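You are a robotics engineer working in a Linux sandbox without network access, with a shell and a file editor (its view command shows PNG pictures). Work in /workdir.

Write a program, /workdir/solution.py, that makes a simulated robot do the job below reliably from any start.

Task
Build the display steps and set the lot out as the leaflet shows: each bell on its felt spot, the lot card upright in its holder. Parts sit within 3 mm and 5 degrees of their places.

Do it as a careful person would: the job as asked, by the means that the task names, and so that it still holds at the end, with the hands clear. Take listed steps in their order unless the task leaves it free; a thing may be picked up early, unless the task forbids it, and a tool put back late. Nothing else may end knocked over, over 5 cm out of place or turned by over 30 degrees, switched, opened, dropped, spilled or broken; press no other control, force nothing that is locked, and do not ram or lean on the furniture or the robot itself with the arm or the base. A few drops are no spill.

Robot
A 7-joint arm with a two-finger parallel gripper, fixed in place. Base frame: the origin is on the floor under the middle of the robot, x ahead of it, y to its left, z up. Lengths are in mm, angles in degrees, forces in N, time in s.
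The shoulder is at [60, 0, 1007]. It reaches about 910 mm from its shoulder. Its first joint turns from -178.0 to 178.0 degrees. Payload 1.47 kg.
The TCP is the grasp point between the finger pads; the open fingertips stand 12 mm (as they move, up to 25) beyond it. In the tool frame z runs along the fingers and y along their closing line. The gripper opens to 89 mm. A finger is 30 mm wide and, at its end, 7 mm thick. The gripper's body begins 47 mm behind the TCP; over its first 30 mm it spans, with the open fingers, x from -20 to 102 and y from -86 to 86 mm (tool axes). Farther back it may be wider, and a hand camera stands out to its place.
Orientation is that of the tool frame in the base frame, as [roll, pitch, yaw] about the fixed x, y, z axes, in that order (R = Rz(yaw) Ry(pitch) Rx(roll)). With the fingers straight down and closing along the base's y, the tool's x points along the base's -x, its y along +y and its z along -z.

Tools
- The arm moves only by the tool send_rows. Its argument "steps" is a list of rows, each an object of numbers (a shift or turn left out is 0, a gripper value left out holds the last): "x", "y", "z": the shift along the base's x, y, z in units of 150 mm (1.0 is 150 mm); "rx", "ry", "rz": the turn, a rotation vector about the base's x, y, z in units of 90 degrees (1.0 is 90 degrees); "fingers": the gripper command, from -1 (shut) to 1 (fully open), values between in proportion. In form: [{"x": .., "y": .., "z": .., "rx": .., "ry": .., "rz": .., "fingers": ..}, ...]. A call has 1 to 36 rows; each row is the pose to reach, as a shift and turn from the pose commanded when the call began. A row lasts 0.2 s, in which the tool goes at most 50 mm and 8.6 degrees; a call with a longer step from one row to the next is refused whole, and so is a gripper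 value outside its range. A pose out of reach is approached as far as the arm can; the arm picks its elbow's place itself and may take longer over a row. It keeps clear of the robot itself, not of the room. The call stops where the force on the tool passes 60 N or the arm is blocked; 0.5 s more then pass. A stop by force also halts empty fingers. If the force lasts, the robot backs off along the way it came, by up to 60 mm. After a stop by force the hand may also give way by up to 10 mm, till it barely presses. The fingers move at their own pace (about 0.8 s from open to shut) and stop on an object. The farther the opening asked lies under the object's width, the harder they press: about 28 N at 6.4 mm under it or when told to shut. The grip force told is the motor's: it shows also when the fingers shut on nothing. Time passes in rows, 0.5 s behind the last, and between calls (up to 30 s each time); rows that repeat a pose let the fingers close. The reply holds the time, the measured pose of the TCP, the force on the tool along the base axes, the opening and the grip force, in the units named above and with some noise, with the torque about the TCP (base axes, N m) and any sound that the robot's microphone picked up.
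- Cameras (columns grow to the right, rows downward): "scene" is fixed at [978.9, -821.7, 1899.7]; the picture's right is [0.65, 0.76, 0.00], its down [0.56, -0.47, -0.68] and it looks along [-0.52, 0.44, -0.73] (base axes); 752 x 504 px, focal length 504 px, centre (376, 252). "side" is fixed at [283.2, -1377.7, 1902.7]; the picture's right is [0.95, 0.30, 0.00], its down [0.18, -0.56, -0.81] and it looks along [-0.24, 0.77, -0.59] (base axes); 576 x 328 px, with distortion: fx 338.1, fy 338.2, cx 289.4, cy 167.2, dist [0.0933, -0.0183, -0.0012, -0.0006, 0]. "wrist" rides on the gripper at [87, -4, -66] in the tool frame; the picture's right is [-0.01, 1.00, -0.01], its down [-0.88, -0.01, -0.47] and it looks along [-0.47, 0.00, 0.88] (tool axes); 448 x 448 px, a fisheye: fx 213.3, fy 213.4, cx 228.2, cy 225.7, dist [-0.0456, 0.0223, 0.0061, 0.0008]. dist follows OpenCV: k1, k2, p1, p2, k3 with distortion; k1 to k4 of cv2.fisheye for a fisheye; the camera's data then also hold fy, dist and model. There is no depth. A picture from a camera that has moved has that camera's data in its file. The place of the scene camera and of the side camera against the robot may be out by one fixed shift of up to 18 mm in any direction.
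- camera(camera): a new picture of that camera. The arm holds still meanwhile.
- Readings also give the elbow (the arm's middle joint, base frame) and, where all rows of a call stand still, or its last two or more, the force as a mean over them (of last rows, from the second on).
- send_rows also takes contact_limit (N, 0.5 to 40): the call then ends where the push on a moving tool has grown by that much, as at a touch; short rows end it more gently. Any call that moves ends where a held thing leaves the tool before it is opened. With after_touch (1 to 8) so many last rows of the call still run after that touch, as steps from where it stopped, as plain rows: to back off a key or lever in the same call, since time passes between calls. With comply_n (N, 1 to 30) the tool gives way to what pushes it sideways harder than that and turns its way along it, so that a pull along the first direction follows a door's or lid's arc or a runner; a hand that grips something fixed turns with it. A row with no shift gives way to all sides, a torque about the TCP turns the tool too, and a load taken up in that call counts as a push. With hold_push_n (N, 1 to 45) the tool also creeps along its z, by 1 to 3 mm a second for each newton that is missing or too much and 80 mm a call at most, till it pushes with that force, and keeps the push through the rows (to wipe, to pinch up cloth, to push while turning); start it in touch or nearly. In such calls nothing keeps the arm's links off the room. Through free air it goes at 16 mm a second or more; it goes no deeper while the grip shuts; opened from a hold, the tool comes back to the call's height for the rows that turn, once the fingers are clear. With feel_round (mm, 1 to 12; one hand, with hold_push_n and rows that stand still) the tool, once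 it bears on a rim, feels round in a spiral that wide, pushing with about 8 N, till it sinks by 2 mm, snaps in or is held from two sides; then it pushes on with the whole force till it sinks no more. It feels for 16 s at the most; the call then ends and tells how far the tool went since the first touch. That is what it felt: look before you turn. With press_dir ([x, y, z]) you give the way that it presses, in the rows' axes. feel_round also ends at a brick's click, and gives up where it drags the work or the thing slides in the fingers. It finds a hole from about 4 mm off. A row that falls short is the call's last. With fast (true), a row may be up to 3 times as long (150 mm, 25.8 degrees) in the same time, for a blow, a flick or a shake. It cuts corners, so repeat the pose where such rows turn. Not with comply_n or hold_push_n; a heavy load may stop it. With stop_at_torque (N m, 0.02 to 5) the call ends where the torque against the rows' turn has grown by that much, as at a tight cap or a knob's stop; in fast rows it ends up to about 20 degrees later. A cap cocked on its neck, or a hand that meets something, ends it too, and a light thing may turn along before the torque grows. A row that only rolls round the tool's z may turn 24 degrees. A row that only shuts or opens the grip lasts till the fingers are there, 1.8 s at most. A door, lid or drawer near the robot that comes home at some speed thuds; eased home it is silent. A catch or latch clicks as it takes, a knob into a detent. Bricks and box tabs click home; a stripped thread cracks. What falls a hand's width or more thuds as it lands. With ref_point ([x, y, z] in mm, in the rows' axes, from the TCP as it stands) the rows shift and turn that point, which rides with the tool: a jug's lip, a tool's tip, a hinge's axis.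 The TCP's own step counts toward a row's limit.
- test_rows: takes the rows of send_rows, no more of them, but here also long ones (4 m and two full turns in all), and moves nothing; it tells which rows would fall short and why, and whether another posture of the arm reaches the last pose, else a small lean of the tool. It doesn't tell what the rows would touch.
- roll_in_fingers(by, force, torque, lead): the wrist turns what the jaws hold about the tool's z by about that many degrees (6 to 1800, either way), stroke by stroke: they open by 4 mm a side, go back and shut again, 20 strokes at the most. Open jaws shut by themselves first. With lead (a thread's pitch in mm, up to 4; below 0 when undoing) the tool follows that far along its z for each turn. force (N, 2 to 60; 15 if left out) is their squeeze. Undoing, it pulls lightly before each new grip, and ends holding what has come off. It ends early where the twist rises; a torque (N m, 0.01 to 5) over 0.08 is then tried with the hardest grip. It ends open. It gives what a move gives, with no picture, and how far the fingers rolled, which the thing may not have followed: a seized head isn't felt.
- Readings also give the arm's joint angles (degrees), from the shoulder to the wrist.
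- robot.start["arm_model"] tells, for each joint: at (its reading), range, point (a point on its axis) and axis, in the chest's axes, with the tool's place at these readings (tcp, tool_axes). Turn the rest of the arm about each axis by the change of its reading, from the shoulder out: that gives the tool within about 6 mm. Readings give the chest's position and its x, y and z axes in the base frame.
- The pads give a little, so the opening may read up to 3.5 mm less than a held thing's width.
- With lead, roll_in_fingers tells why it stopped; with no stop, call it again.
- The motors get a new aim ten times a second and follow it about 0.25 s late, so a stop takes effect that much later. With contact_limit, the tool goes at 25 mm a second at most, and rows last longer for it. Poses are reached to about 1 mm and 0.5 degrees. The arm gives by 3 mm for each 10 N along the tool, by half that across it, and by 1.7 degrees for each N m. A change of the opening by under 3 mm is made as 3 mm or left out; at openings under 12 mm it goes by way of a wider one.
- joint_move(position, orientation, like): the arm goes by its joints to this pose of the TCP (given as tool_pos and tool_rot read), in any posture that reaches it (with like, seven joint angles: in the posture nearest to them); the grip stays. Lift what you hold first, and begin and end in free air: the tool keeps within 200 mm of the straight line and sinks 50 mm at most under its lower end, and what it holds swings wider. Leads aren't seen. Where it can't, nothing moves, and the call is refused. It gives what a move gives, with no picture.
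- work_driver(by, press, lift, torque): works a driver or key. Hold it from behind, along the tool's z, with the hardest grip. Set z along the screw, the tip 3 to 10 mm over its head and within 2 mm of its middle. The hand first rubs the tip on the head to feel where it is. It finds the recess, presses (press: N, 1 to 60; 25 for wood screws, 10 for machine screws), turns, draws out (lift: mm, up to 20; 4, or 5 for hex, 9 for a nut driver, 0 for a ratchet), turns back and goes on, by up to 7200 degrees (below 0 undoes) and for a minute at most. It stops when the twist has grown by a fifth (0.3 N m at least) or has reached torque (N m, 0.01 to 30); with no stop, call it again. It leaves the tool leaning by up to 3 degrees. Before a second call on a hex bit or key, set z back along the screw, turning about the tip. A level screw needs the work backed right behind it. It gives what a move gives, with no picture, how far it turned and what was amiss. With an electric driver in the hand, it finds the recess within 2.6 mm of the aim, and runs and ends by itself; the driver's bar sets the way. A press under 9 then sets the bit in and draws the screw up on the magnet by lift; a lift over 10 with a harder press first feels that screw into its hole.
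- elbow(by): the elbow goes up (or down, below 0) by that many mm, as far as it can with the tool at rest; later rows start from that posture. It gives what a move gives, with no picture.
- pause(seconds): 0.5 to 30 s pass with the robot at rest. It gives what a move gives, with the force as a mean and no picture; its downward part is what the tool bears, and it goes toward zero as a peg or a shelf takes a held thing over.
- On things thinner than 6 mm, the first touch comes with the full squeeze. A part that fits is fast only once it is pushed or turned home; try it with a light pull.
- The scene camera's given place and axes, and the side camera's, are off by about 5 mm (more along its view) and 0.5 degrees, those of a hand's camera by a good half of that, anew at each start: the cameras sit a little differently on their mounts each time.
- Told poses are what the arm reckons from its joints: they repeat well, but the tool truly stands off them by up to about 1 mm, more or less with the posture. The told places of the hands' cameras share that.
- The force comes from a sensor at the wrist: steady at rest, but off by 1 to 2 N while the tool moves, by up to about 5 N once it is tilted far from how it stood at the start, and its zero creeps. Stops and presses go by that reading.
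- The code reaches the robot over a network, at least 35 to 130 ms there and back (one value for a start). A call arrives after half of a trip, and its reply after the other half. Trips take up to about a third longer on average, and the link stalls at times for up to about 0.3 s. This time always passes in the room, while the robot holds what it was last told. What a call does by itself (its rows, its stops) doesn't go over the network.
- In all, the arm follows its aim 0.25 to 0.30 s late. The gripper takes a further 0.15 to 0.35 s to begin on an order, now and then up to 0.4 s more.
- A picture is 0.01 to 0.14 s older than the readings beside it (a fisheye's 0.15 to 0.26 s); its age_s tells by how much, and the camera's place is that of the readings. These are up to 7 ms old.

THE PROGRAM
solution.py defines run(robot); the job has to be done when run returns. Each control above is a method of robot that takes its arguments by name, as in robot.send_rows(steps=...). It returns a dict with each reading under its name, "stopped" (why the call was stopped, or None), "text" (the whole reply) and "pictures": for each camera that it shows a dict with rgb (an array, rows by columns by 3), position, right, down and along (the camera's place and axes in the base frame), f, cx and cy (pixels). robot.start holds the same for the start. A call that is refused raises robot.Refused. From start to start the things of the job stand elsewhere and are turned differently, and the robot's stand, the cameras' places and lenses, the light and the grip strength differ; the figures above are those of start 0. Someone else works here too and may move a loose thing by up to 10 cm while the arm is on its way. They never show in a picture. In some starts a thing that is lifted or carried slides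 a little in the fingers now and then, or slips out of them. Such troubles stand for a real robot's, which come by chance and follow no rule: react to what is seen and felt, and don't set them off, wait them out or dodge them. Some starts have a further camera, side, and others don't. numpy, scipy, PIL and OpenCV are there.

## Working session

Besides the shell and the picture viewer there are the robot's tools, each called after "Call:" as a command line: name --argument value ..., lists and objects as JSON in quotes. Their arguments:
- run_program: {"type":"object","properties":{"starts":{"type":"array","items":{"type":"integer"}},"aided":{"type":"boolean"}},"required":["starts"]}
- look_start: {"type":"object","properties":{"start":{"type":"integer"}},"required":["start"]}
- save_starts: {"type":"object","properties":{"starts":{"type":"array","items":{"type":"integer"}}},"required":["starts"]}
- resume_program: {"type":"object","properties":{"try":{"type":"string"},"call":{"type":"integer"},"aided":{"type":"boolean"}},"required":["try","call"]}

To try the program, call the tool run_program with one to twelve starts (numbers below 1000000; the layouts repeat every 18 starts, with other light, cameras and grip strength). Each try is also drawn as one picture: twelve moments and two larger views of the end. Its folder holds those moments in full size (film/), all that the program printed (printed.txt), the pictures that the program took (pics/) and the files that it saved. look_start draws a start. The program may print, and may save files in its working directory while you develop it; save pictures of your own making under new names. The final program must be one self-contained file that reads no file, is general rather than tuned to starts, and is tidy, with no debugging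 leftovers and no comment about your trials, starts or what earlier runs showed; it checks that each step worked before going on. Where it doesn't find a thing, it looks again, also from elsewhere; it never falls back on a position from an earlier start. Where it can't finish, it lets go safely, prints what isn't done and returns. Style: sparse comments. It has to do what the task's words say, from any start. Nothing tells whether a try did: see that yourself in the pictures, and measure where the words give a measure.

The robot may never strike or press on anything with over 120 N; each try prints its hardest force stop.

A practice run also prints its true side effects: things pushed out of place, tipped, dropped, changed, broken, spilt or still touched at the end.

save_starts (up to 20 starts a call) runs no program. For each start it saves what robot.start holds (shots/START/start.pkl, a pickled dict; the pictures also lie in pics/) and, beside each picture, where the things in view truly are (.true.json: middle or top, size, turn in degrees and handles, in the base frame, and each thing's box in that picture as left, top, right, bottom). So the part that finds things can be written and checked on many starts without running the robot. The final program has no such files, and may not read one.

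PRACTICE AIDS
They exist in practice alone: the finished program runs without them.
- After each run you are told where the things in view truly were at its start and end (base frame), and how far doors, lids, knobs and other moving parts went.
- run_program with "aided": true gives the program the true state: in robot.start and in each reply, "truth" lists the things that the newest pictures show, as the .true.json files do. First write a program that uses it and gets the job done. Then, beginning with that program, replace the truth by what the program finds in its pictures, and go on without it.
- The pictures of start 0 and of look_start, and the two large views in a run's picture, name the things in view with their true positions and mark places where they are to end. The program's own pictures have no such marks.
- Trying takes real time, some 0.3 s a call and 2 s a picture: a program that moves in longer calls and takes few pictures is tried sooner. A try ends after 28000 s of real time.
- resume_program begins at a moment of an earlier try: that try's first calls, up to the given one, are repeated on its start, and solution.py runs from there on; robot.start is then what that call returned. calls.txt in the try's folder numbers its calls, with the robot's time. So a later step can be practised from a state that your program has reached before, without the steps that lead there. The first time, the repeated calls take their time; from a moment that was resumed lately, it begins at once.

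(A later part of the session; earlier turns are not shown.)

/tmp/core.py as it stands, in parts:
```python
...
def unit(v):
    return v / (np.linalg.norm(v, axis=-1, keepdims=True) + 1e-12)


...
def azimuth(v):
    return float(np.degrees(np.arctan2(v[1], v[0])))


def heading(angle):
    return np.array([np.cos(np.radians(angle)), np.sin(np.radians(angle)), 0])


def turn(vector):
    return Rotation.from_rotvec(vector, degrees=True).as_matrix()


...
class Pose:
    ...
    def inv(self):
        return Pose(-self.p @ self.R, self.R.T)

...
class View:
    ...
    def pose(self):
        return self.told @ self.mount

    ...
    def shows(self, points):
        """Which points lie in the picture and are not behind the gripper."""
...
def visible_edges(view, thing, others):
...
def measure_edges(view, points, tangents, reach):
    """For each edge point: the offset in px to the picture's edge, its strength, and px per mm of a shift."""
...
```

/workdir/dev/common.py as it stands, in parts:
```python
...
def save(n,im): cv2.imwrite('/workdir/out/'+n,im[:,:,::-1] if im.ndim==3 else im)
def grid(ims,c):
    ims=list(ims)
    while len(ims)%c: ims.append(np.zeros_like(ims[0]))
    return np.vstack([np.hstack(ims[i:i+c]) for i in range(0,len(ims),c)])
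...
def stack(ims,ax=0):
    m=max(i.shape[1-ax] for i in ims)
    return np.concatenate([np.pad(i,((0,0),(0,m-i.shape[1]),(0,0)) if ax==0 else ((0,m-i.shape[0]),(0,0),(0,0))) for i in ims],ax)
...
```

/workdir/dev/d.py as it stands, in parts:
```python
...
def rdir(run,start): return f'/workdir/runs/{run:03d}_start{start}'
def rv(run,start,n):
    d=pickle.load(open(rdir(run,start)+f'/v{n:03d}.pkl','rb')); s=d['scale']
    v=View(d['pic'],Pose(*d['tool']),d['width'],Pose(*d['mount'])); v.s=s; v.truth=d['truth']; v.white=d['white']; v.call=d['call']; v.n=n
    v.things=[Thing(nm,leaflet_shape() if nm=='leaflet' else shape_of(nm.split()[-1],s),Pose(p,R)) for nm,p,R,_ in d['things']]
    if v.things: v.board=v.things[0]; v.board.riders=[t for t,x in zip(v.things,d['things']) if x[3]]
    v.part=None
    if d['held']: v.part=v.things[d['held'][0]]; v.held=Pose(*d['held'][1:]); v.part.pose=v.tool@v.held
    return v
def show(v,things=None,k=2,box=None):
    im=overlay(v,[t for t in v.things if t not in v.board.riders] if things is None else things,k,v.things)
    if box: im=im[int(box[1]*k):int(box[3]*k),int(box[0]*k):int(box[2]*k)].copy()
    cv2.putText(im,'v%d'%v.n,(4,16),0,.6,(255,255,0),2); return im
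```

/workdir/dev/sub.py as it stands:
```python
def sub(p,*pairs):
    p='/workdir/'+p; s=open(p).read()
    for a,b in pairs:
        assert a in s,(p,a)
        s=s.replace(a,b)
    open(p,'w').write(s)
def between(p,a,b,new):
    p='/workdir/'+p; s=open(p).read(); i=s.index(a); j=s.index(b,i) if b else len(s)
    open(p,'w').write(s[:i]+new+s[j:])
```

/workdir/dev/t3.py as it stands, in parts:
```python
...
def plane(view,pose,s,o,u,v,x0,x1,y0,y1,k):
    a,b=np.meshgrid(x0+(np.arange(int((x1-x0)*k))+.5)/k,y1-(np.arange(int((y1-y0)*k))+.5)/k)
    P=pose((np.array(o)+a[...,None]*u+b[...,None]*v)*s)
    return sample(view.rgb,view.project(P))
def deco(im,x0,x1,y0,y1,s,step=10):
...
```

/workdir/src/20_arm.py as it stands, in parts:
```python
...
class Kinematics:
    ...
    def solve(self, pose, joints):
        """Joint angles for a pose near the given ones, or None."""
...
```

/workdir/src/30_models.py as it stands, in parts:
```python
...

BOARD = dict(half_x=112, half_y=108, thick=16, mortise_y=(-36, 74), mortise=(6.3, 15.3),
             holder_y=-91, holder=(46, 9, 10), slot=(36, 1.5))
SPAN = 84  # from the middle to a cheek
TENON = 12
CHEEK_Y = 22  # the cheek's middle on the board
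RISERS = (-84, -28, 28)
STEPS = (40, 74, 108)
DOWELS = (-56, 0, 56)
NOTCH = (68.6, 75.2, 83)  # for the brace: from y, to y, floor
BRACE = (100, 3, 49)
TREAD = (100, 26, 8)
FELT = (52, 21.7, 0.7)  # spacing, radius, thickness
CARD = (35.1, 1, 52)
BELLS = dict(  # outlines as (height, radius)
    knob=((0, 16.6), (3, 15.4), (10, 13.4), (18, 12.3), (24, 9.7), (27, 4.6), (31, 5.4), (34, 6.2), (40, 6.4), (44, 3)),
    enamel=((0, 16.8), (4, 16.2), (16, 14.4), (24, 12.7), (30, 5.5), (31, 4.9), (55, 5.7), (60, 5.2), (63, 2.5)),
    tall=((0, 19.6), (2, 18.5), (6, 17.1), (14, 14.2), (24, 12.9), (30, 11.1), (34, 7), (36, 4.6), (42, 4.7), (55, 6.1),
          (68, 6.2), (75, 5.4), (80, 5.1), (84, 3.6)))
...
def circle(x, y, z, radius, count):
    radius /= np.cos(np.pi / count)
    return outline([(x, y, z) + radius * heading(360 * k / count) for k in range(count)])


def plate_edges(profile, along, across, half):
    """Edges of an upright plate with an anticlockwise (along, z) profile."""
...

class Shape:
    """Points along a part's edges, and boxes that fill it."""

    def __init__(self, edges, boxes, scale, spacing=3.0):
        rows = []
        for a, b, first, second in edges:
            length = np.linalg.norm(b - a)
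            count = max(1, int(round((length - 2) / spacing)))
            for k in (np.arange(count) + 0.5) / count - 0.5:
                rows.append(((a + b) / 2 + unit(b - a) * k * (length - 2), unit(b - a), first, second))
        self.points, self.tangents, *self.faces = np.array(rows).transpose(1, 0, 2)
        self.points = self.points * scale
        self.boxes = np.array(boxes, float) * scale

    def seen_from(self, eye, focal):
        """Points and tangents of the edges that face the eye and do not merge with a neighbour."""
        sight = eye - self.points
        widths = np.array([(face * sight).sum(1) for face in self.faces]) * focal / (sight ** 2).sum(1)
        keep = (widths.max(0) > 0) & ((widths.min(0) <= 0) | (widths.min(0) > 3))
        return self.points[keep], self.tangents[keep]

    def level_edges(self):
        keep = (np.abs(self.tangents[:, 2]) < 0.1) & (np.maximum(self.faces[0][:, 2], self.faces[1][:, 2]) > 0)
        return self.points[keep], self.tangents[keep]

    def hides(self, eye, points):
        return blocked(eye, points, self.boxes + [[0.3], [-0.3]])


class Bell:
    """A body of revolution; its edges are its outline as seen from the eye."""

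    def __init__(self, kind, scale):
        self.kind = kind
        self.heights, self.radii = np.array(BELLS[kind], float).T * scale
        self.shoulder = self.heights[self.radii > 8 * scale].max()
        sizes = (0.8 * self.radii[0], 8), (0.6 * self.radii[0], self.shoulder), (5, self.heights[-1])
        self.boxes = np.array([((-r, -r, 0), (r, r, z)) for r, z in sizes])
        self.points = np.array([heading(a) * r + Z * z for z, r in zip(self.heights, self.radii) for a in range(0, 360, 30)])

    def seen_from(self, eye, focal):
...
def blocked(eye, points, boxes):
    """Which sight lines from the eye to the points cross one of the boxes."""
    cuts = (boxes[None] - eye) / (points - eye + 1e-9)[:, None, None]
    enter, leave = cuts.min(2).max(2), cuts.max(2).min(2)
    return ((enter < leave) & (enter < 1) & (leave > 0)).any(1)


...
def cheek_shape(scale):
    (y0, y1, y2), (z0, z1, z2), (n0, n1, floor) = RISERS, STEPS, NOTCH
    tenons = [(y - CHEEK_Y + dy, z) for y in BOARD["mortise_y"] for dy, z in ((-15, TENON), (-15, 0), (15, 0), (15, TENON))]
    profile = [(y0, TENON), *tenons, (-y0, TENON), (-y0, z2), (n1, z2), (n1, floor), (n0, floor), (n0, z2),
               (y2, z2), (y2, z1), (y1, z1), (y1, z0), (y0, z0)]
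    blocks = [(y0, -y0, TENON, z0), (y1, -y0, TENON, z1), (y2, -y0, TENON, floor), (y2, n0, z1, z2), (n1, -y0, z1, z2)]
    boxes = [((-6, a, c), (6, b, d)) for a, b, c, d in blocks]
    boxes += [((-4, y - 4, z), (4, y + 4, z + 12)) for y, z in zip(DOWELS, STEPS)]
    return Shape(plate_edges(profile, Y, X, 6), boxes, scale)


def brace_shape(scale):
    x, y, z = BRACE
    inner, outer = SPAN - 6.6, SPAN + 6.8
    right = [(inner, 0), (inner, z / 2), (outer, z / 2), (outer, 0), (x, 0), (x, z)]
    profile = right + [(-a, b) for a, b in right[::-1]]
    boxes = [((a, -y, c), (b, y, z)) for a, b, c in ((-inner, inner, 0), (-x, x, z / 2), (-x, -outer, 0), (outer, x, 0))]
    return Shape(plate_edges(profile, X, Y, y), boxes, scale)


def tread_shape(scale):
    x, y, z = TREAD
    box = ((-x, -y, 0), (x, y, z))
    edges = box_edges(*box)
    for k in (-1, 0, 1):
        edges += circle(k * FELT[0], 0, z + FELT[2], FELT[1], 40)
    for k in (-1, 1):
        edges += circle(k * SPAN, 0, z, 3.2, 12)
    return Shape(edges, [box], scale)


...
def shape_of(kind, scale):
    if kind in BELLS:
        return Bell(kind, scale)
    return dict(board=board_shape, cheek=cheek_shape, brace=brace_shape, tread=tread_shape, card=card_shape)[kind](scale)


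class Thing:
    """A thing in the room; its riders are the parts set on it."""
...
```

```bash
cd /workdir/runs; for i in 0 1 2 3 7 8 10 13; do echo "== $i"; grep -E "(pick|insert) (cheek|brace|tread|card)|False|TEXT|STOPPED|spot v[0-9]+ card" 009_start$i/log.txt | sed -E 's/^ *[0-9.]+ //; s/ q \[.*//; s/ +/ /g; s/True //' | awk '/insert/{sub(/\] \[.*/,"]"); $1="";$2="";$3=""; printf "%s;", $0; next}{printf "\n%s", $0}' | sed -E 's/ +/ /g'; echo; done
```

```text
== 0

c57 pick cheek w 54.30 lean -15.00 side 180.00 0 0 [ 0.21 0.24 -0.8 ];
c89 pick cheek w 54.30 lean -25.00 side 180.00 0 0 [ 0.24 0.17 -0.31];
c131 pick brace w 6.00 lean -0.00 side 0.00 0 0 [ 0.93 0.33 22.94]; 0.70 0 [-0.28 -0.1 22.84]; -0.70 0 [-0.16 -0.64 44.84]; 0 0.70 [ 0.15 0.52 21.44]; 0 -0.70 [ 0. -0.16 46.64];
c171 pick tread w 50.80 lean -0.00 side 0.00 0 0 [ 0.48 -0.2 0.88];
c204 pick tread w 50.40 lean -0.00 side 0.00 0 0 [0.27 0.03 1.41];
c237 pick tread w 50.80 lean -0.00 side 0.00 0 0 [0.62 0.58 0.6 ];
c256 confirm v64 nickel tall False 0.11 [0. 0. 0.] 0.00
c256 pick nickel tall False w 27.60
c414 confirm v104 red enamel False 0.02 [0. 0. 0.] 0.00
c414 pick red enamel False w 26.40
== 1

c56 pick cheek w 11.20 lean -20.00 side 90.00 0 0 [ 0.44 -0.22 15.89]; 0.70 0 [-1.62 -0.08 13.49]; -0.70 0 [ 1.7 0.43 16.19]; 0 0.70 [-0.71 -0.39 16.29]; 0 -0.70 [-0.21 0.44 15.79];
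c95 pick cheek w 53.00 lean -30.00 side 180.00 0 0 [ 0.35 -0.13 0.13];
c137 pick brace w 5.40 lean -0.00 side 0.00 0 0 [ 0.92 0.52 21.86]; 0.70 0 [-0.34 0.07 22.76]; -0.70 0 [-0.21 -0.43 21.06]; 0 0.70 [-0.52 -0.14 22.66]; 0 -0.70 [ 0.77 0.28 -1.44];
c178 pick tread w 49.30 lean -0.00 side 0.00 0 0 [ 0.79 -0.13 0.82];
c211 pick tread w 49.30 lean -0.00 side 0.00 0 0 [0.38 0.3 1.67];
c244 pick tread w 49.30 lean -0.00 side 0.00 0 0 [-0.28 0.25 0.59];
c570 spot v138 card card 0.90 [584. 64. 752.]
== 2

c56 pick cheek w 11.60 lean -10.00 side 90.00 0 0 [ 0.52 0.12 -0.95];
c88 pick cheek w 53.60 lean -20.00 side 180.00 0 0 [-0.08 0.39 0.48];
c130 pick brace w 5.60 lean -0.00 side 0.00 0 0 [ 0.46 0.01 -0.87];
c163 pick tread w 49.60 lean -0.00 side 0.00 0 0 [ 0.25 -0.02 -0.11];
c196 pick tread w 49.60 lean -0.00 side 0.00 0 0 [ 0.14 -0.01 0.24];
c229 pick tread w 49.60 lean -0.00 side 0.00 0 0 [ 0.82 -0.12 0.27];
c479 confirm v120 nickel knob False 0.12 [0. 0. 0.] 0.00
c479 pick nickel knob False w 27.50
c573 spot v142 card card 0.86 [403. 371. 754.]
c591 pick card w 2.00 lean -0.00 side 0.00 0 0 [0.47 0.04 6. ]; 0.70 0 [0.16 0.51 5. ]; -0.70 0 [-0.52 -0.33 -2.1 ];
== 3

c56 pick cheek w 11.20 lean -10.00 side 90.00 0 0 [ 0.07 0.15 -0.99];
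c88 pick cheek w 52.00 lean -15.00 side 180.00 0 0 [-0.09 0.26 -0.93];
c130 pick brace w 5.60 lean -0.00 side 0.00 0 0 [ 0.07 0.02 -1.29];
c163 pick tread w 48.00 lean -0.00 side 0.00 0 0 [0.04 0.23 0.67];
c196 pick tread w 48.00 lean -0.00 side 0.00 0 0 [-0.11 0.17 0.42];
c229 pick tread w 48.00 lean -0.00 side 0.00 0 0 [0.63 0.05 0.98];
c555 spot v138 card card 0.63 [558. 380. 747.]
== 7

c56 pick cheek w 11.20 lean -10.00 side 90.00 0 0 [ 0.35 -0.33 -1.27];
c88 pick cheek w 11.20 lean -15.00 side 90.00 0 0 [ 0.01 0.22 -1.35];
c130 pick brace w 5.50 lean -0.00 side 0.00 0 0 [ 0.06 0.29 43.55]; 0.70 0 [ 0.55 0.44 44.55]; -0.70 0 [-0.43 -0.17 20.95]; 0 0.70 [ 0.41 0.28 21.45]; 0 -0.70 [-0.58 -0.3 21.25];
c170 pick tread w 48.00 lean -0.00 side 0.00 0 0 [ 0.48 -0.34 0.93];
c203 pick tread w 48.00 lean -0.00 side 0.00 0 0 [0.39 0.58 1.05];
c236 pick tread w 48.00 lean -0.00 side 0.00 0 0 [1.01 0.39 0.79];
c472 confirm v116 brass knob False 0.42 [0. 0. 0.] 0.00
c472 pick brass knob False w 27.30
c533 confirm v131 nickel knob False 0.25 [0. 0. 0.] 0.00
c533 pick nickel knob False w 27.30
c633 spot v156 card card 0.79 [405. 380. 752.]
c651 pick card w 2.00 lean -0.00 side 0.00 0 0 [0.67 0.04 4.81]; 0.70 0 [-0.74 -0.11 4.41]; -0.70 0 [-0.42 0.19 4.71]; 0 0.70 [0.42 0.03 4.51]; 0 -0.70 [0.73 0.35 4.61];
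c674 confirm v164 card False 0.09 [0. 0. 0.] 0.00
c674 placed card False 0.09 [ 0.06 0.23 -0.07] [ 0. -0. -0.03]
== 8

c57 pick cheek w 12.10 lean -10.00 side 90.00 0 0 [ 0.47 -0.28 12.56]; 0.70 0 [ 0.2 0.31 12.16]; -0.70 0 [-0.36 0.43 0.76];
c93 pick cheek w 56.10 lean -0.00 side 0.00 0 0 [ 0.33 0.39 15.13]; 0.70 0 [ 0.26 -0.02 15.53]; -0.70 0 [ 0.1 0.1 15.03]; 0 0.70 [-0.36 -0.27 14.43]; 0 -0.70 [ 0.32 0.66 15.33];
c116 confirm v28 cheek False 0.40 [0. 0. 0.] 0.00
c116 placed cheek False 0.40 [ 0.37 -0.13 0.19] [ 0. -0. 0.06]
c142 pick brace w 5.90 lean -0.00 side 0.00 0 0 [ 0.51 -0.28 44.86]; 0.70 0 [ 0.85 0.31 38.16]; -0.70 0 [-0.82 0.63 24.26]; 0 0.70 [-0.08 -0.15 -0.84];
c175 pick tread False w 58.90
c191 pick tread w 51.50 lean -0.00 side 0.00 0 0 [ 0.64 -0.28 1.03];
c224 pick tread w 52.10 lean -0.00 side 0.00 0 0 [0.56 0.53 0.26];
c267 pick tread w 52.10 lean -0.00 side 0.00 0 0 [0.39 0.44 0.23];
c613 spot v149 card card 0.74 [460. 353. 740.]
c631 pick card w 1.90 lean -0.00 side 0.00 0 0 [-0.17 -0.51 -3.31];
== 10

c57 pick cheek w 11.50 lean -25.00 side 90.00 0 0 [ 0.06 0.21 -0.46];
c89 pick cheek w 54.80 lean -35.00 side 180.00 0 0 [ 0.77 -0.21 -0.44];
c131 pick brace w 6.00 lean -0.00 side 0.00 0 0 [ 0.83 -0.1 21.91]; 0.70 0 [-0.08 -0.07 20.41]; -0.70 0 [-0.36 -0.13 22.71]; 0 0.70 [ 0.5 0.49 20.81]; 0 -0.70 [-0.04 -0.69 21.11];
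c171 pick tread w 50.80 lean -0.00 side 0.00
c175 confirm v44 board False 0.41 [0. 0. 0.] 0.00
c175 confirm v44 board False 0.41 [0. 0. 0.] 0.00
c175 confirm v44 board False 0.27 [0. 0. 0.] 0.00
c175 confirm v44 board False 0.33 [0. 0. 0.] 0.00
c175 confirm v44 board False 0.40 [0. 0. 0.] 0.00
c175 confirm v44 board False 0.22 [0. 0. 0.] 0.00
c175 confirm v44 board False 0.23 [0. 0. 0.] 0.00
c175 confirm v44 board False 0.21 [0. 0. 0.] 0.00
c175 confirm v44 board False 0.27 [0. 0. 0.] 0.00
== 13

c57 pick cheek w 11.70 lean -15.00 side 90.00 0 0 [ 0.54 0.19 -2.27];
c89 pick cheek w 11.70 lean -25.00 side 90.00 0 0 [ 0.78 -0.25 14. ]; 0.70 0 [-0.14 -0.07 15. ]; -0.70 0 [-0.41 0.87 14.6 ]; 0 0.70 [-0. -0.46 14.3 ]; 0 -0.70 [0.36 0.06 1.7 ];
c139 pick brace w 5.90 lean -10.00 side 0.00 0 0 [ 0.12 0.26 -0.61];
c172 pick tread w 51.10 lean -0.00 side 0.00 0 0 [ 0.22 -0.06 0.7 ];
c205 pick tread w 51.10 lean -0.00 side 0.00 0 0 [0.28 0.83 0.77];
c238 pick tread w 51.10 lean -0.00 side 0.00 0 0 [ 0.38 -0.4 1.26];
c580 spot v141 card card 0.61 [487. 285. 751.]
```

```bash
cd /workdir/dev; cat >> d.py <<'E'
HALF=dict(cheek=59.5,brace=24.6,tread=4.3,knob=22,enamel=31.5,tall=42,board=-3,card=26)
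def nviews(run,start): return len(_g.glob(rdir(run,start)+'/v*.pkl'))
def true_of(v,t):
    c=t.pose(Z*HALF[t.kind]*v.s)
    m=[x for x in v.truth or [] if all(w in x['name'] for w in t.name.split())]
    return (min(m,key=lambda x:np.linalg.norm(x['centre']-c)),c) if m else (None,c)
E
cat > t15.py <<'E'
from d import *
import sys
run=int(sys.argv[1])
for i in map(int,sys.argv[2:]):
    for n in range(nviews(run,i)):
        d=pickle.load(open(rdir(run,i)+f'/v{n:03d}.pkl','rb'))
        if not d['held']: continue
        v=rv(run,i,n); t,c=true_of(v,v.part)
        if t is None: continue
        e=(t['centre']-c)@v.tool.R
        if np.abs(e).max()>2 or t['tilt']>1: print(i,'v%d'%n,v.part.name,e.round(1),'tilt',t['tilt'])
E
python3 t15.py 9 0 1 2 3 7 8 10 13; cd ../runs; grep -h -A3 -B1 -E "confirm.*(tall|enamel|knob) False" 009_start{0,2,7}/log.txt | cut -c1-120; grep -h "spot v12" 009_start{0,2,7}/log.txt | cut -c1-420
```

```text
0 v37 brace [ 2.2 -0.1 -1.3] tilt 0
1 v17 cheek [-0.3  0.3  2.3] tilt 3
1 v18 cheek [0.5 0.3 2.2] tilt 3
2 v24 cheek [ 2.1 -1.   0.2] tilt 0
2 v34 brace [ 2.1  0.4 -0.7] tilt 0
2 v82 brass tall [ 0.7 -2.2 -0.5] tilt 0
2 v117 brass knob [ 2.1  0.5 -0.2] tilt 0
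2 v126 nickel knob [ 0.9 -2.1  1.2] tilt 0
7 v34 brace [ 2.  -0.1 -1.5] tilt 0
7 v35 brace [ 2.5 -0.3 -1.3] tilt 0
7 v76 copper tall [ 0.9 -0.3 -2.7] tilt 0
7 v77 copper tall [ 0.6 -0.6 -3. ] tilt 0
8 v24 cheek [-1.8  1.  -2.1] tilt 0
8 v25 cheek [-0.4  0.9  3. ] tilt 0
8 v26 cheek [-0.7  1.4  3.1] tilt 0
8 v35 brace [-1.9  0.2 -2.4] tilt 0
8 v87 brass tall [-0.1  2.1 -1.5] tilt 0
8 v88 brass tall [-0.9  2.1 -1.8] tilt 0
13 v25 cheek [ 1.6  0.9 -2.1] tilt 0
13 v26 cheek [0.2 0.5 1.8] tilt 2
13 v118 brass knob [-0.5  0.2 -2.7] tilt 2
13 v119 brass knob [-0.8  0.9 -2. ] tilt 2
13 v120 brass knob [-0.8 -0.  -2.4] tilt 2
 317.4 c252 placed tread True 0.79 [0.75 0.05 0.47] [-0.25  0.17  0.14]
 325.7 c256   confirm v64 nickel tall False 0.11 [0. 0. 0.] 0.00
 325.7 c256 pick nickel tall False w 27.60
 334.7 c266 spot v67 tall
 345.9 c275 spot v70 tall nickel tall 0.77 [ 700. -127.  745.]
--
 493.4 c411   confirm v103 red enamel True 0.84 [ 0.49 -0.4   0.01] 0.00
 495.6 c414   confirm v104 red enamel False 0.02 [0. 0. 0.] 0.00
 495.6 c414 pick red enamel False w 26.40
 508.8 c427 spot v107 enamel red enamel 0.78 [733. -40. 745.]
 518.1 c433   confirm v108 red enamel True 0.85 [ 0.71 -0.71  0.02] -0.00
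--
 574.5 c473 placed brass knob True 0.85 [ 0.99 -0.02  0.76] [-0.13 -0.   -0.05]
 582.4 c479   confirm v120 nickel knob False 0.12 [0. 0. 0.] 0.00
 582.4 c479 pick nickel knob False w 27.50
 596.8 c491 spot v123 knob nickel knob 0.53 [591. -70. 755.]
 606.6 c497   confirm v124 nickel knob True 0.44 [ 0.03 -0.08  0.01] 0.00
--
 558.0 c469   confirm v115 brass knob True 0.48 [ 2.22 -1.05  0.01] 0.00
 560.5 c472   confirm v116 brass knob False 0.42 [0. 0. 0.] 0.00
 560.5 c472 pick brass knob False w 27.30
 576.8 c485 spot v119 knob
 589.3 c495 spot v122 knob brass knob 0.66 [566. -13. 754.]
--
 627.6 c527 placed brass knob True 0.71 [0.47 0.29 0.72] [0.09 0.02 0.02]
 635.8 c533   confirm v131 nickel knob False 0.25 [0. 0. 0.] 0.00
 635.8 c533 pick nickel knob False w 27.30
 646.0 c543 spot v134 knob
 656.8 c552 spot v137 knob nickel knob 0.53 [610. -80. 755.]
  71.6 c41 spot v12 tall brass knob 0.38 [1071.  178.  745.] nickel knob 0.59 [623.  27. 745.] copper knob 0.89 [682. -66. 745.] blue enamel 0.82 [726. -37. 745.] red enamel 0.74 [755.  38. 745.] green enamel 0.82 [672.  33. 745.] nickel tall 0.34 [897. -27. 745.] copper tall 0.87 [783. -91. 745.] brass tall 0.91 [705.  86. 745.]
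  72.9 c40 spot v12 tall brass knob 0.79 [ 764. -125.  754.] nickel knob 0.48 [741. -52. 754.] copper knob 0.79 [ 674. -208.  754.] blue enamel 0.76 [662. -51. 754.] red enamel 0.82 [669.   7. 754.] green enamel 0.77 [ 651. -160.  754.] nickel tall 0.81 [ 750. -176.  754.] copper tall 0.80 [ 699. -148.  754.] brass tall 0.82 [714. -36. 754.]
 596.8 c491 spot v123 knob nickel knob 0.53 [591. -70. 755.]
  70.6 c40 spot v12 tall nickel knob 0.37 [822. 185. 754.] copper knob 0.85 [652. -32. 754.] blue enamel 0.76 [ 690. -180.  754.] red enamel 0.80 [ 639. -122.  754.] green enamel 0.66 [ 727. -155.  754.] nickel tall 0.75 [630.  32. 754.] copper tall 0.80 [ 749. -104.  754.] brass tall 0.84 [ 700. -100.  754.]
 589.3 c495 spot v122 knob brass knob 0.66 [566. -13. 754.]
```

```bash
cd /workdir/dev; python3 - <<'E'
from d import *
save('a.png',grid([show(rv(9,i,n),k=1.7,box=(68,0,378,400)) for i,n in ((10,37),(10,38),(10,39),(1,18),(8,26),(1,26))],3))
E
grep -E "placed (cheek|brace)|held (brace|cheek)" ../runs/009_start10/log.txt | cut -c1-100
```

```text
 102.8 c61   held cheek 0.51 [-0.   -0.13 -0.  ] [ 0.   -0.   -0.02] w 11.50
 107.2 c64   held cheek 0.66 [0.   0.49 0.  ] [ 0.   0.  -0.1] w 11.50
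 115.7 c72 placed cheek True 0.76 [-0.42 -0.45 -1.39] [0.01 0.16 0.08]
 142.4 c93   held cheek 0.73 [-0.11  0.25 -0.01] [ 0.  -0.  -0.1] w 54.80
 146.0 c96   held cheek 0.74 [ 0.07 -0.15 -0.01] [ 0.   -0.    0.08] w 54.80
 154.8 c104 placed cheek True 0.78 [ 0.54 -0.43 -0.87] [-0.28  0.08 -0.07]
 191.0 c135   held brace 0.90 [-0.    0.09  0.  ] [-0.   -0.    0.13] w 6.00
 194.7 c138   held brace 0.88 [-0. -0.  0.] [-0.  -0.   0.1] w 6.00
 230.7 c154 placed brace True 0.83 [-0.58 -0.    3.07] [-1.29 -1.11  0.8 ]
```

View /workdir/out/a.png

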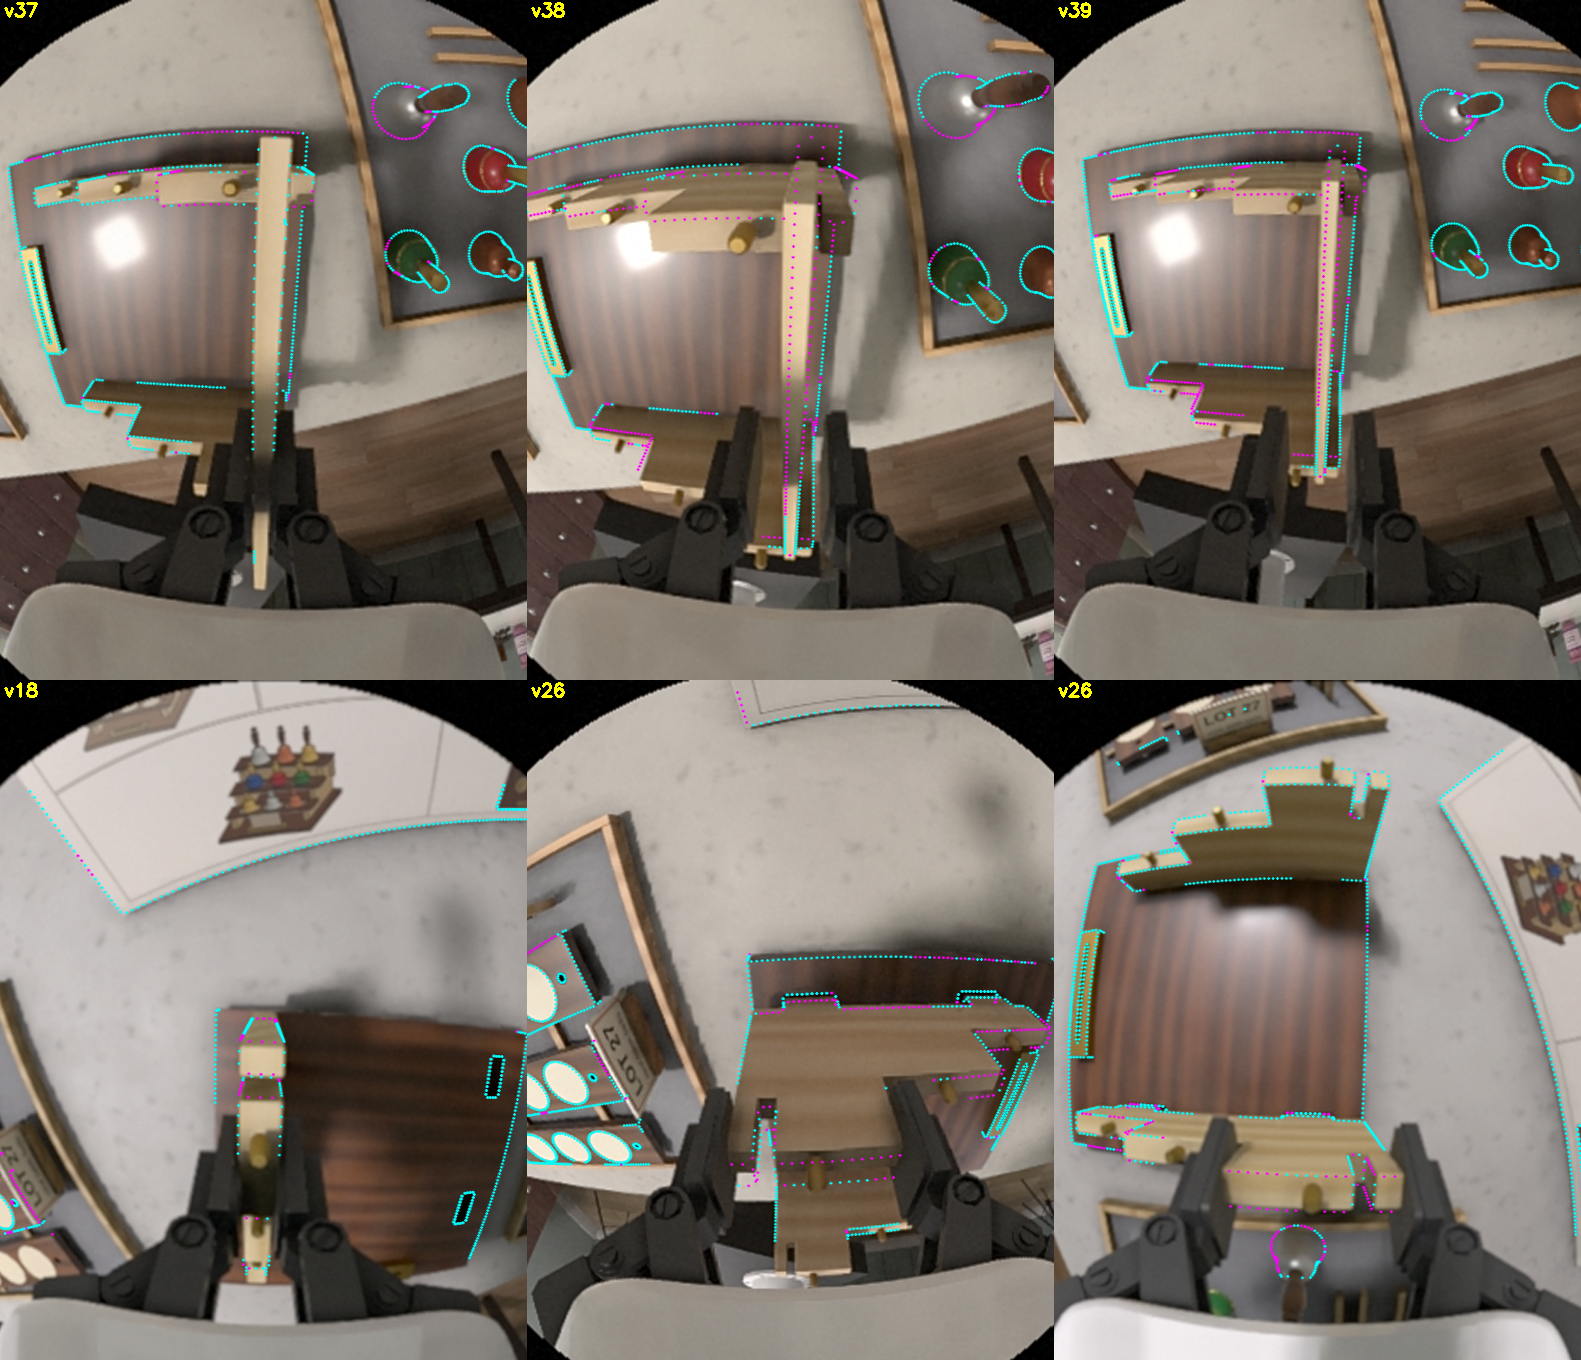

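```bash
cd /workdir/dev; python3 - <<'E'
from d import *
from t3 import plane,deco
# median orthophotos of cheek side, brace side, card side from many views
ch=[];br=[];cd=[];ho=[]
for run,i in [(9,x) for x in (0,2,3,7,8,13)]:
    N=nviews(run,i); last=rv(run,i,N-1)
    for n in range(10,N):
        if 48<n<N-14: continue
        v=rv(run,i,n)
        for t in v.things:
            e=t.pose.inv(v.pose.p)
            if t.kind=='cheek' and t is not v.part and abs(e[0])>80 and np.linalg.norm(e-Z*90)<230 and v.shows(t.pose([(0,56,120),(0,84,100),(0,0,80)])).all():
                ch.append(plane(v,t.pose,v.s,0*X,Y,Z,-70,90,30,130,6))
            if t.kind=='brace' and t is not v.part and t not in v.board.riders and abs(e[1])>100 and np.linalg.norm(e)<380 and v.shows(t.pose([(-100,0,0),(100,0,0)])).all():
                br.append(plane(v,t.pose,v.s,3*Y*np.sign(e[1]),X,Z,-110,110,-10,60,6))
print(len(ch),len(br))
save('a.png',stack([deco(np.median(ch,0),-70,90,30,130,6),deco(np.median(br,0),-110,110,-10,60,6)]))
E
```

```text
18 0
numpy/_core/fromnumeric.py:3860: RuntimeWarning: Mean of empty slice.
  return _methods._mean(a, axis=axis, dtype=dtype,
numpy/_core/_methods.py:144: RuntimeWarning: invalid value encountered in scalar divide
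  ret = ret.dtype.type(ret / rcount)
/workdir/dev/t3.py:7: RuntimeWarning: invalid value encountered in cast
  im=np.clip(255*(im/im.max())**.8,0,255).astype(np.uint8); g=im.copy()
Traceback (most recent call last):
  File "<stdin>", line 17, in <module>
  File "/workdir/dev/t3.py", line 9, in deco
    X=int((x-x0)*s); cv2.line(g,(X,0),(X,g.shape[0]),(0,255,255),1)
                                         ~~~~~~~^^^
IndexError: tuple index out of range
```

View /workdir/out/a.png

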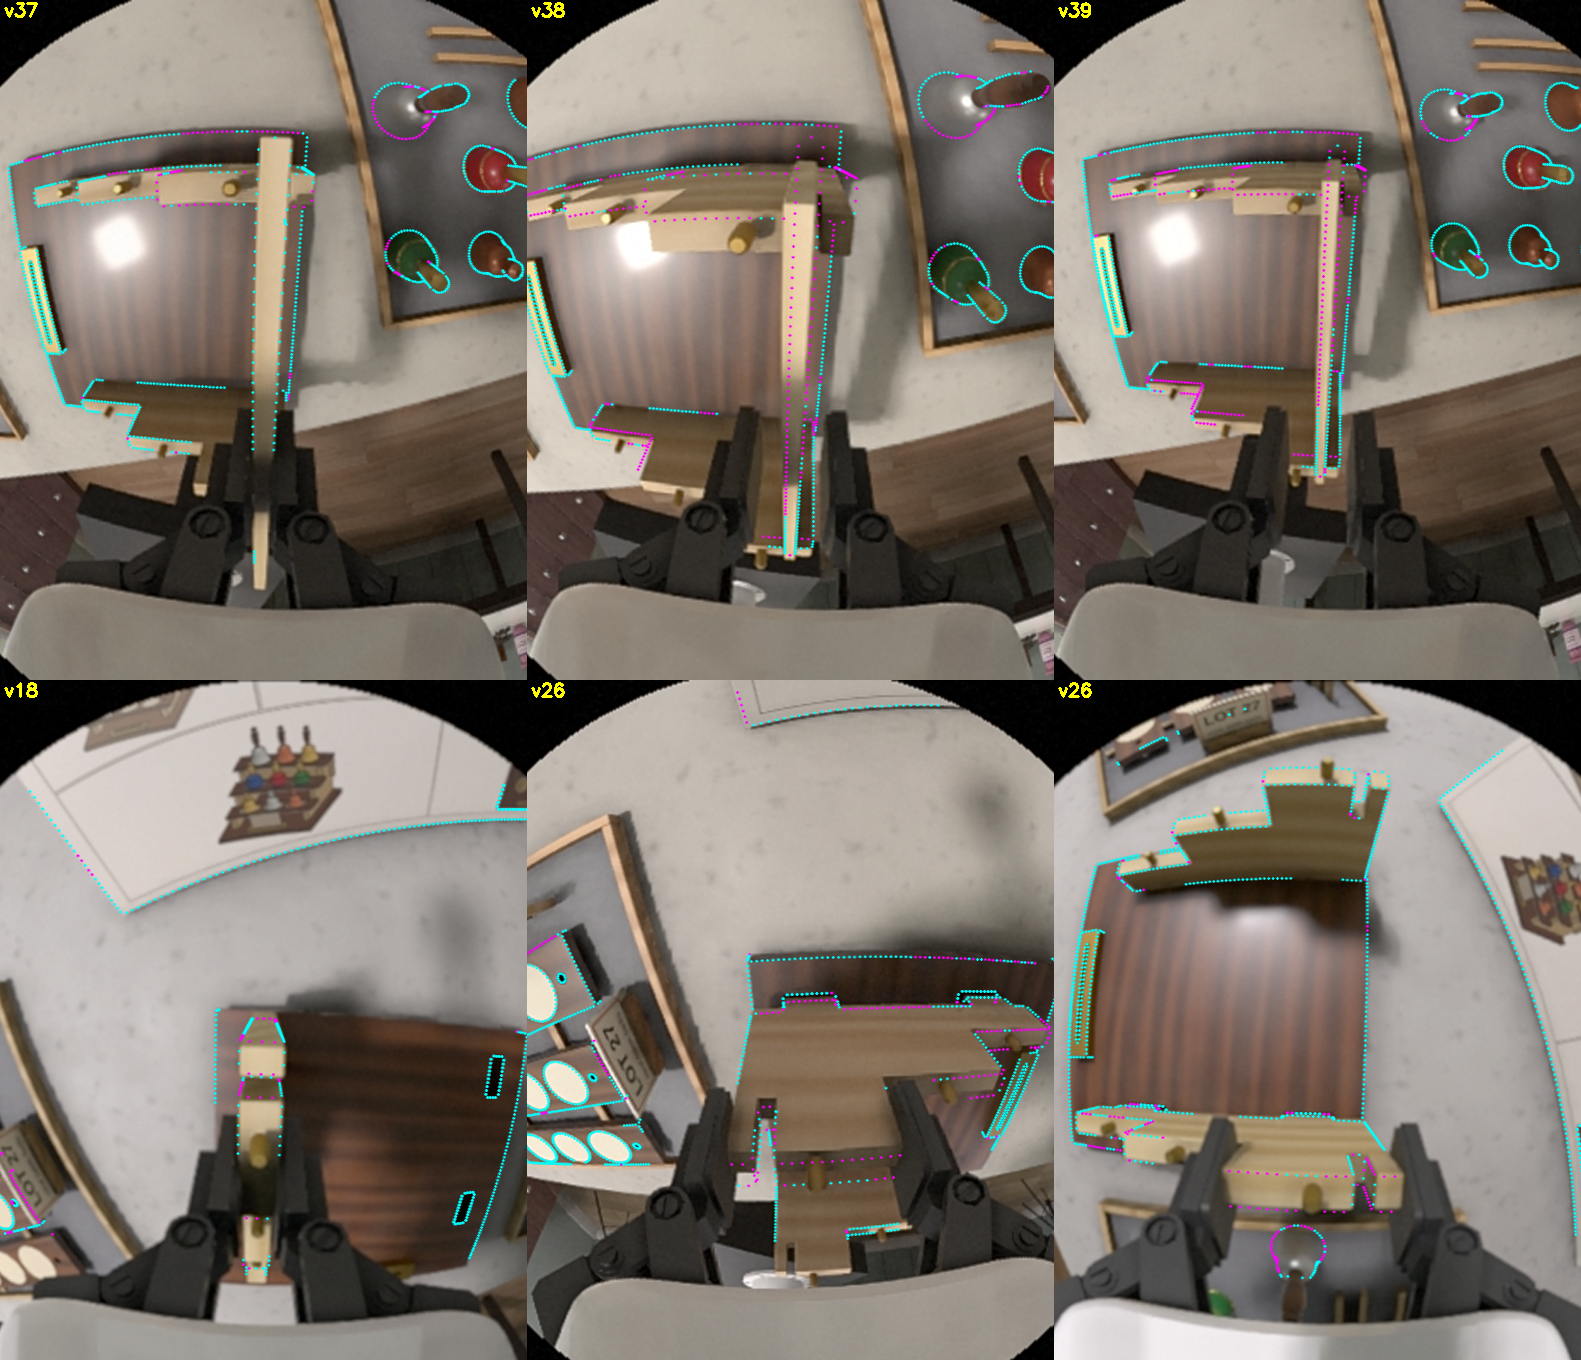

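```bash
cd /workdir/dev; python3 - <<'E'
from sub import *
between('src/30_models.py','class Shape:','class Bell:','''class Shape:
    """Points along a part's edges, boxes that fill it, and the feet of its dowels."""

    def __init__(self, edges, boxes, scale, spacing=3.0, dowels=()):
        rows = []
        for a, b, first, second in edges:
            length = np.linalg.norm(b - a)
            count = max(int(length / spacing), int(min(length, 10)) if length > 4 else 1)
            for k in (np.arange(count) + 0.5) / count - 0.5:
                rows.append(((a + b) / 2 + unit(b - a) * k * (length - 1.5), unit(b - a), first, second))
        self.points, self.tangents, *self.faces = np.array(rows).transpose(1, 0, 2)
        self.points = self.points * scale
        self.boxes = np.array(boxes, float) * scale
        self.dowels, self.scale = np.array(dowels) * scale, scale

    def seen_from(self, eye, focal):
        """Points and tangents of the edges that face the eye and do not merge with a neighbour."""
        sight = eye - self.points
        widths = np.array([(face * sight).sum(1) for face in self.faces]) * focal / (sight ** 2).sum(1)
        keep = (widths.max(0) > 0) & ((widths.min(0) <= 0) | (widths.min(0) > 3))
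        points, tangents = [self.points[keep]], [self.tangents[keep]]
        radius, height = np.array(DOWEL) * self.scale
        for foot in self.dowels:
            if np.linalg.norm(eye - foot) < focal * radius / 2.5:
                side = azimuth(eye - foot)
                for angle, level in [(a, k) for a in (-90, 90) for k in (0.2, 0.4, 0.6, 0.8)]:
                    points.append([foot + heading(side + angle) * radius + Z * height * level])
                    tangents.append([Z])
                for angle in range(-60, 61, 20):
                    out = heading(side + angle) * radius
                    points.append([foot + out, foot - out + Z * height])
                    tangents.append([heading(side + angle + 90)] * 2)
        return np.vstack(points), np.vstack(tangents)

    def level_edges(self):
        keep = (np.abs(self.tangents[:, 2]) < 0.1) & (np.maximum(self.faces[0][:, 2], self.faces[1][:, 2]) > 0)
        return self.points[keep], self.tangents[keep]

    def hides(self, eye, points):
        return blocked(eye, points, self.boxes + [[0.3], [-0.3]])


''')
sub('src/30_models.py',('DOWELS = (-56, 0, 56)\n','DOWELS = (-56, 0, 56)\nDOWEL = (2.5, 11)  # radius, height\n'),
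('''    boxes += [((-4, y - 4, z), (4, y + 4, z + 12)) for y, z in zip(DOWELS, STEPS)]
    return Shape(plate_edges(profile, Y, X, 6), boxes, scale)''','''    boxes += [((-2, y - 2, z), (2, y + 2, z + DOWEL[1])) for y, z in zip(DOWELS, STEPS)]
    return Shape(plate_edges(profile, Y, X, CHEEK_X), boxes, scale, dowels=[(0, y, z) for y, z in zip(DOWELS, STEPS)])'''),
('((-6, a, c), (6, b, d))','((-CHEEK_X, a, c), (CHEEK_X, b, d))'),
('CHEEK_Y = 22','CHEEK_X = 6  # half of its thickness\nCHEEK_Y = 22'),
('circle(k * SPAN, 0, z, 3.2, 12)','circle(k * SPAN, 0, z, HOLE, 12)'),
('TREAD = (100, 26, 8)\n','TREAD = (100, 26, 8)\nHOLE = 3.2\n'),
('inner, outer = SPAN - 6.6, SPAN + 6.8','inner, outer = SPAN - SLOT, SPAN + SLOT'),
('BRACE = (100, 3, 49)\n','BRACE = (100, 3, 49)\nSLOT = 6.7\n'))
E
cat > refine.py <<'E'
import d, copy, sys
from d import *
G=d.__dict__
G['EX']=dict(tray=-10.,rail=-2.,brace_z=47.,brace_tray=-10.,card_tray=-10.,card_z=2.)
PAR=[('BOARD','half_y',None),('BOARD','thick',None),('BOARD','holder_y',None)]+[('BOARD',k,j) for k,n in (('holder',3),('slot',2),('mortise',2),('mortise_y',2)) for j in range(n)]+\
 [(k,None,None) for k in ('SPAN','CHEEK_X','CHEEK_Y','HOLE','SLOT')]+[(k,None,j) for k,n in (('RISERS',3),('STEPS',3),('DOWELS',3),('DOWEL',2),('NOTCH',3),('BRACE',3),('TREAD',3),('FELT',3),('CARD',3)) for j in range(n)]+[('EX',k,None) for k in G['EX']]
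def get(p):
    x=G[p[0]] if p[1] is None else G[p[0]][p[1]]
    return x if p[2] is None else x[p[2]]
def put(p,val):
    h,k=(G,p[0]) if p[1] is None else (G[p[0]],p[1])
    h[k]=val if p[2] is None else tuple(val if j==p[2] else x for j,x in enumerate(h[k]))
for p in PAR: put(p,get(p)+0.0137)
def layout(kind,s,n):
    g=G; E=g['EX']
    if kind!='board': return [(kind,Pose(Z*s*E[dict(cheek='tray',tread='rail',brace='brace_tray',card='card_tray')[kind]]))]
    L=[('board',(0,0,0))]+[('cheek',(x*g['SPAN'],g['CHEEK_Y'],-g['TENON'])) for x in(-1,1)]+[('brace',(0,g['CHEEK_Y']+np.mean(g['NOTCH'][:2]),E['brace_z']))]+[('tread',(0,y+g['CHEEK_Y'],z-g['TENON'])) for y,z in zip(g['DOWELS'],g['STEPS'])]
    return [(k,Pose(np.array(p)*s)) for k,p in L[:n+1]]
class Sc:  # unit-scale shape, scaled
    def __init__(s,sh,k): s.__dict__=dict(sh.__dict__); s.points=sh.points*k; s.boxes=sh.boxes*k; s.dowels=sh.dowels*k; s.scale=k
    seen_from=Shape.seen_from; hides=Shape.hides
runs=eval(sys.argv[1]); R=[]
for run,i in runs:
    V=[rv(run,i,n) for n in range(nviews(run,i)) if n<72 or n>nviews(run,i)-14]; m=V[-1].mount; s=V[-1].s; groups=[]
    for v in V: v.mount=m; v.rgb=v.smooth
    B=V[10].board.pose
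    groups.append(dict(kind='board',pose=B,views=[(v,0) for v in V[3:9]]))
    for a,v in enumerate(V[10:],10):
        if v.part and not V[a-1].part and v.part.kind not in BELLS:
            groups.append(dict(kind=v.part.kind,pose=Pose(np.r_[v.part.pose.p[:2],B.p[2]],v.part.pose.R),views=[(u,0) for u in V[a-2:a+1]]+[(u,0) for u in V[a-5:a-2] if u.width>85],idx=v.part.pose.p))
        elif not v.part and len(v.board.riders)<7 and (run,i)!=(9,10) and V[a-2].part and not V[a-1].part:
            n=len(v.board.riders)+1
            if n<7: groups.append(dict(kind='board',pose=v.board.pose,views=[(V[a-1],n),(v,n)]))
    R.append(dict(m=m,s=s,groups=groups,id=i)); del V
def edges(g,s,v,n,shapes):
    ts=[Thing(k,Sc(shapes[k],s),g['pose']@p) for k,p in layout(g['kind'],s,n)]; ts[0].riders=ts[1:]
    oth=ts if g['kind']=='board' else [t for t in v.things if np.linalg.norm(t.pose.p-g['idx'])>15 and t.kind!='leaflet']
    return ts,oth
def raw(ts,v): return [t.pose(t.shape.seen_from(t.pose.inv(v.pose.p),v.focal[0])[0]) for t in ts]
KS=('board','cheek','brace','tread','card')
for it,reach in enumerate((5,4,3,3,2,2)):
    base={k:shape_of(k,1) for k in KS}; pert=[]
    for p in PAR:
        x=get(p); put(p,x+1e-6); pert.append({k:shape_of(k,1) for k in KS}); put(p,x)
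    H=np.eye(len(PAR))*4; bvec=np.zeros(len(PAR)); back=[]; sup=[]
    for r in R:
        nl=7+4*len(r['groups']); rows=[]
        for gi,g in enumerate(r['groups']):
            for v,n in g['views']:
                ts,oth=edges(g,r['s'],v,n,base); P,Tg=visible_edges(v,ts[0],oth)
                if not len(P): continue
                A=np.vstack(raw(ts,v)); lut={tuple(q):j for j,q in enumerate(A.round(5))}; idx=[lut.get(tuple(q),0) for q in P.round(5)]
                o,st,gain=measure_edges(v,P,Tg,reach); J=np.zeros((len(P),len(PAR)+nl))
                for j,p in enumerate(PAR):
                    x=get(p); put(p,x+1e-6); A2=np.vstack(raw(edges(g,r['s'],v,n,pert[j])[0],v)); put(p,x)
                    if len(A2)==len(A): J[:,j]=((A2-A)[idx]/1e-6*gain).sum(1)
                e=v.pose; arm=P-g['pose'].p; L=J[:,len(PAR):]
                L[:,0]=(arm*gain).sum(1); L[:,1:4]=-gain@e.R; L[:,4:7]=-np.radians(np.cross(P-e.p,gain))@e.R
                L[:,7+4*gi:10+4*gi]=gain; L[:,10+4*gi]=np.radians(np.cross(arm,gain))[:,2]
                if gi: L[:,9]=gain[:,2]
                rows.append(np.c_[J,o,st/(1+(o/(reach/2.5))**2)**2]); sup.append((st*np.exp(-(o/1.2)**2)).mean())
        rows=np.vstack(rows); J,o,w=rows[:,:-2],rows[:,-2],rows[:,-1]
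        N=J.T@(J*w[:,None]); b=J.T@(w*o); k=len(PAR)
        sp=np.r_[.1,3,3,3,.4,.4,.4,np.tile([9,9,.08,9],len(r['groups']))]; sp[9]=9
        gone=np.zeros(nl); gone[13::4]=[g['pose'].p[2]-r['groups'][0]['pose'].p[2] for g in r['groups'][1:]]
        D=np.linalg.inv(N[k:,k:]+np.diag(sp**-2.)); bl=b[k:]-gone/sp**2
        H+=N[:k,:k]-N[:k,k:]@D@N[k:,:k]; bvec+=b[:k]-N[:k,k:]@D@bl; back.append((D,bl,N[k:,:k]))
    dp=np.linalg.solve(H,bvec)*(it>0)
    for p,x in zip(PAR,dp): put(p,get(p)+x)
    for r,(D,bl,C) in zip(R,back):
        x=D@(bl-C@dp); r['s']*=1+x[0]; m=r['m']; m.p,m.R=m(x[1:4]),m.R@turn(x[4:7]); r['dm']=r.get('dm',0)+x[:7]
        for gi,g in enumerate(r['groups']): g['pose']=Pose(g['pose'].p+x[7+4*gi:10+4*gi]+Z*x[9]*(gi>0),turn(Z*x[10+4*gi])@g['pose'].R)
    print(it,np.mean(sup),flush=True)
sd=np.sqrt(np.diag(np.linalg.inv(H))); last=None
for p,e in zip(PAR,sd):
    print(('' if p[:2]==last else '| %s '%(p[1] or p[0]))+'%.2f%s'%(get(p),'?' if e>.15 else ''),end=' '); last=p[:2]
print()
for r in R: print(r['id'],'%.4f'%r['s'],r['dm']*[100,1,1,1,1,1,1])
E
time python3 refine.py "[(9,i) for i in (0,1,2,3,7,8,10,13)]"
```

```text
0 0.731246967852013
1 0.7750070769320684
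2 0.7985790358475524
3 0.8014667400708636
4 0.8048729356104035
5 0.8048692682429315
| half_y 107.91 | thick 16.01? | holder_y -91.26 | holder 45.88 9.02 9.77 | slot 36.06 1.73 | mortise 6.25 15.25 | mortise_y -36.11 74.05 | SPAN 84.12 | CHEEK_X 5.89 | CHEEK_Y 21.76 | HOLE 3.90 | SLOT 6.88 | RISERS -84.05 -27.70 28.37 | STEPS 39.61 73.97 108.06 | DOWELS -55.91 0.10 56.09 | DOWEL 2.71 9.71 | NOTCH 68.73 75.80 82.83 | BRACE 100.05 2.95 48.24 | TREAD 100.01 25.98 9.03 | FELT 52.11 21.67 0.42 | CARD 34.35 0.93 52.15? | tray -10.12 | rail -2.23 | brace_z 46.95 | brace_tray -9.68 | card_tray -9.85? | card_z 2.01? 
0 0.9698 [-0.16 -0.55  0.59  0.2   0.16  0.12  0.03]
1 0.9475 [ 0.14 -0.17 -0.02 -0.38 -0.    0.06 -0.05]
2 0.9529 [-0.04  0.57 -0.35  0.02 -0.07 -0.14  0.01]
3 0.9236 [-0.11  0.18  0.2   0.16  0.05 -0.07  0.09]
7 0.9202 [-0.37 -0.05  0.27  0.73  0.09  0.    0.05]
8 0.9933 [-0.2   1.05  0.32  0.12  0.08 -0.19 -0.24]
10 0.9759 [-0.01 -0.82  0.13 -0.21  0.01  0.19  0.07]
13 0.9781 [-0.13  0.24  0.29  0.12  0.06 -0.06 -0.01]
real	1m51.203s
user	1m54.273s
sys	0m1.567s
```

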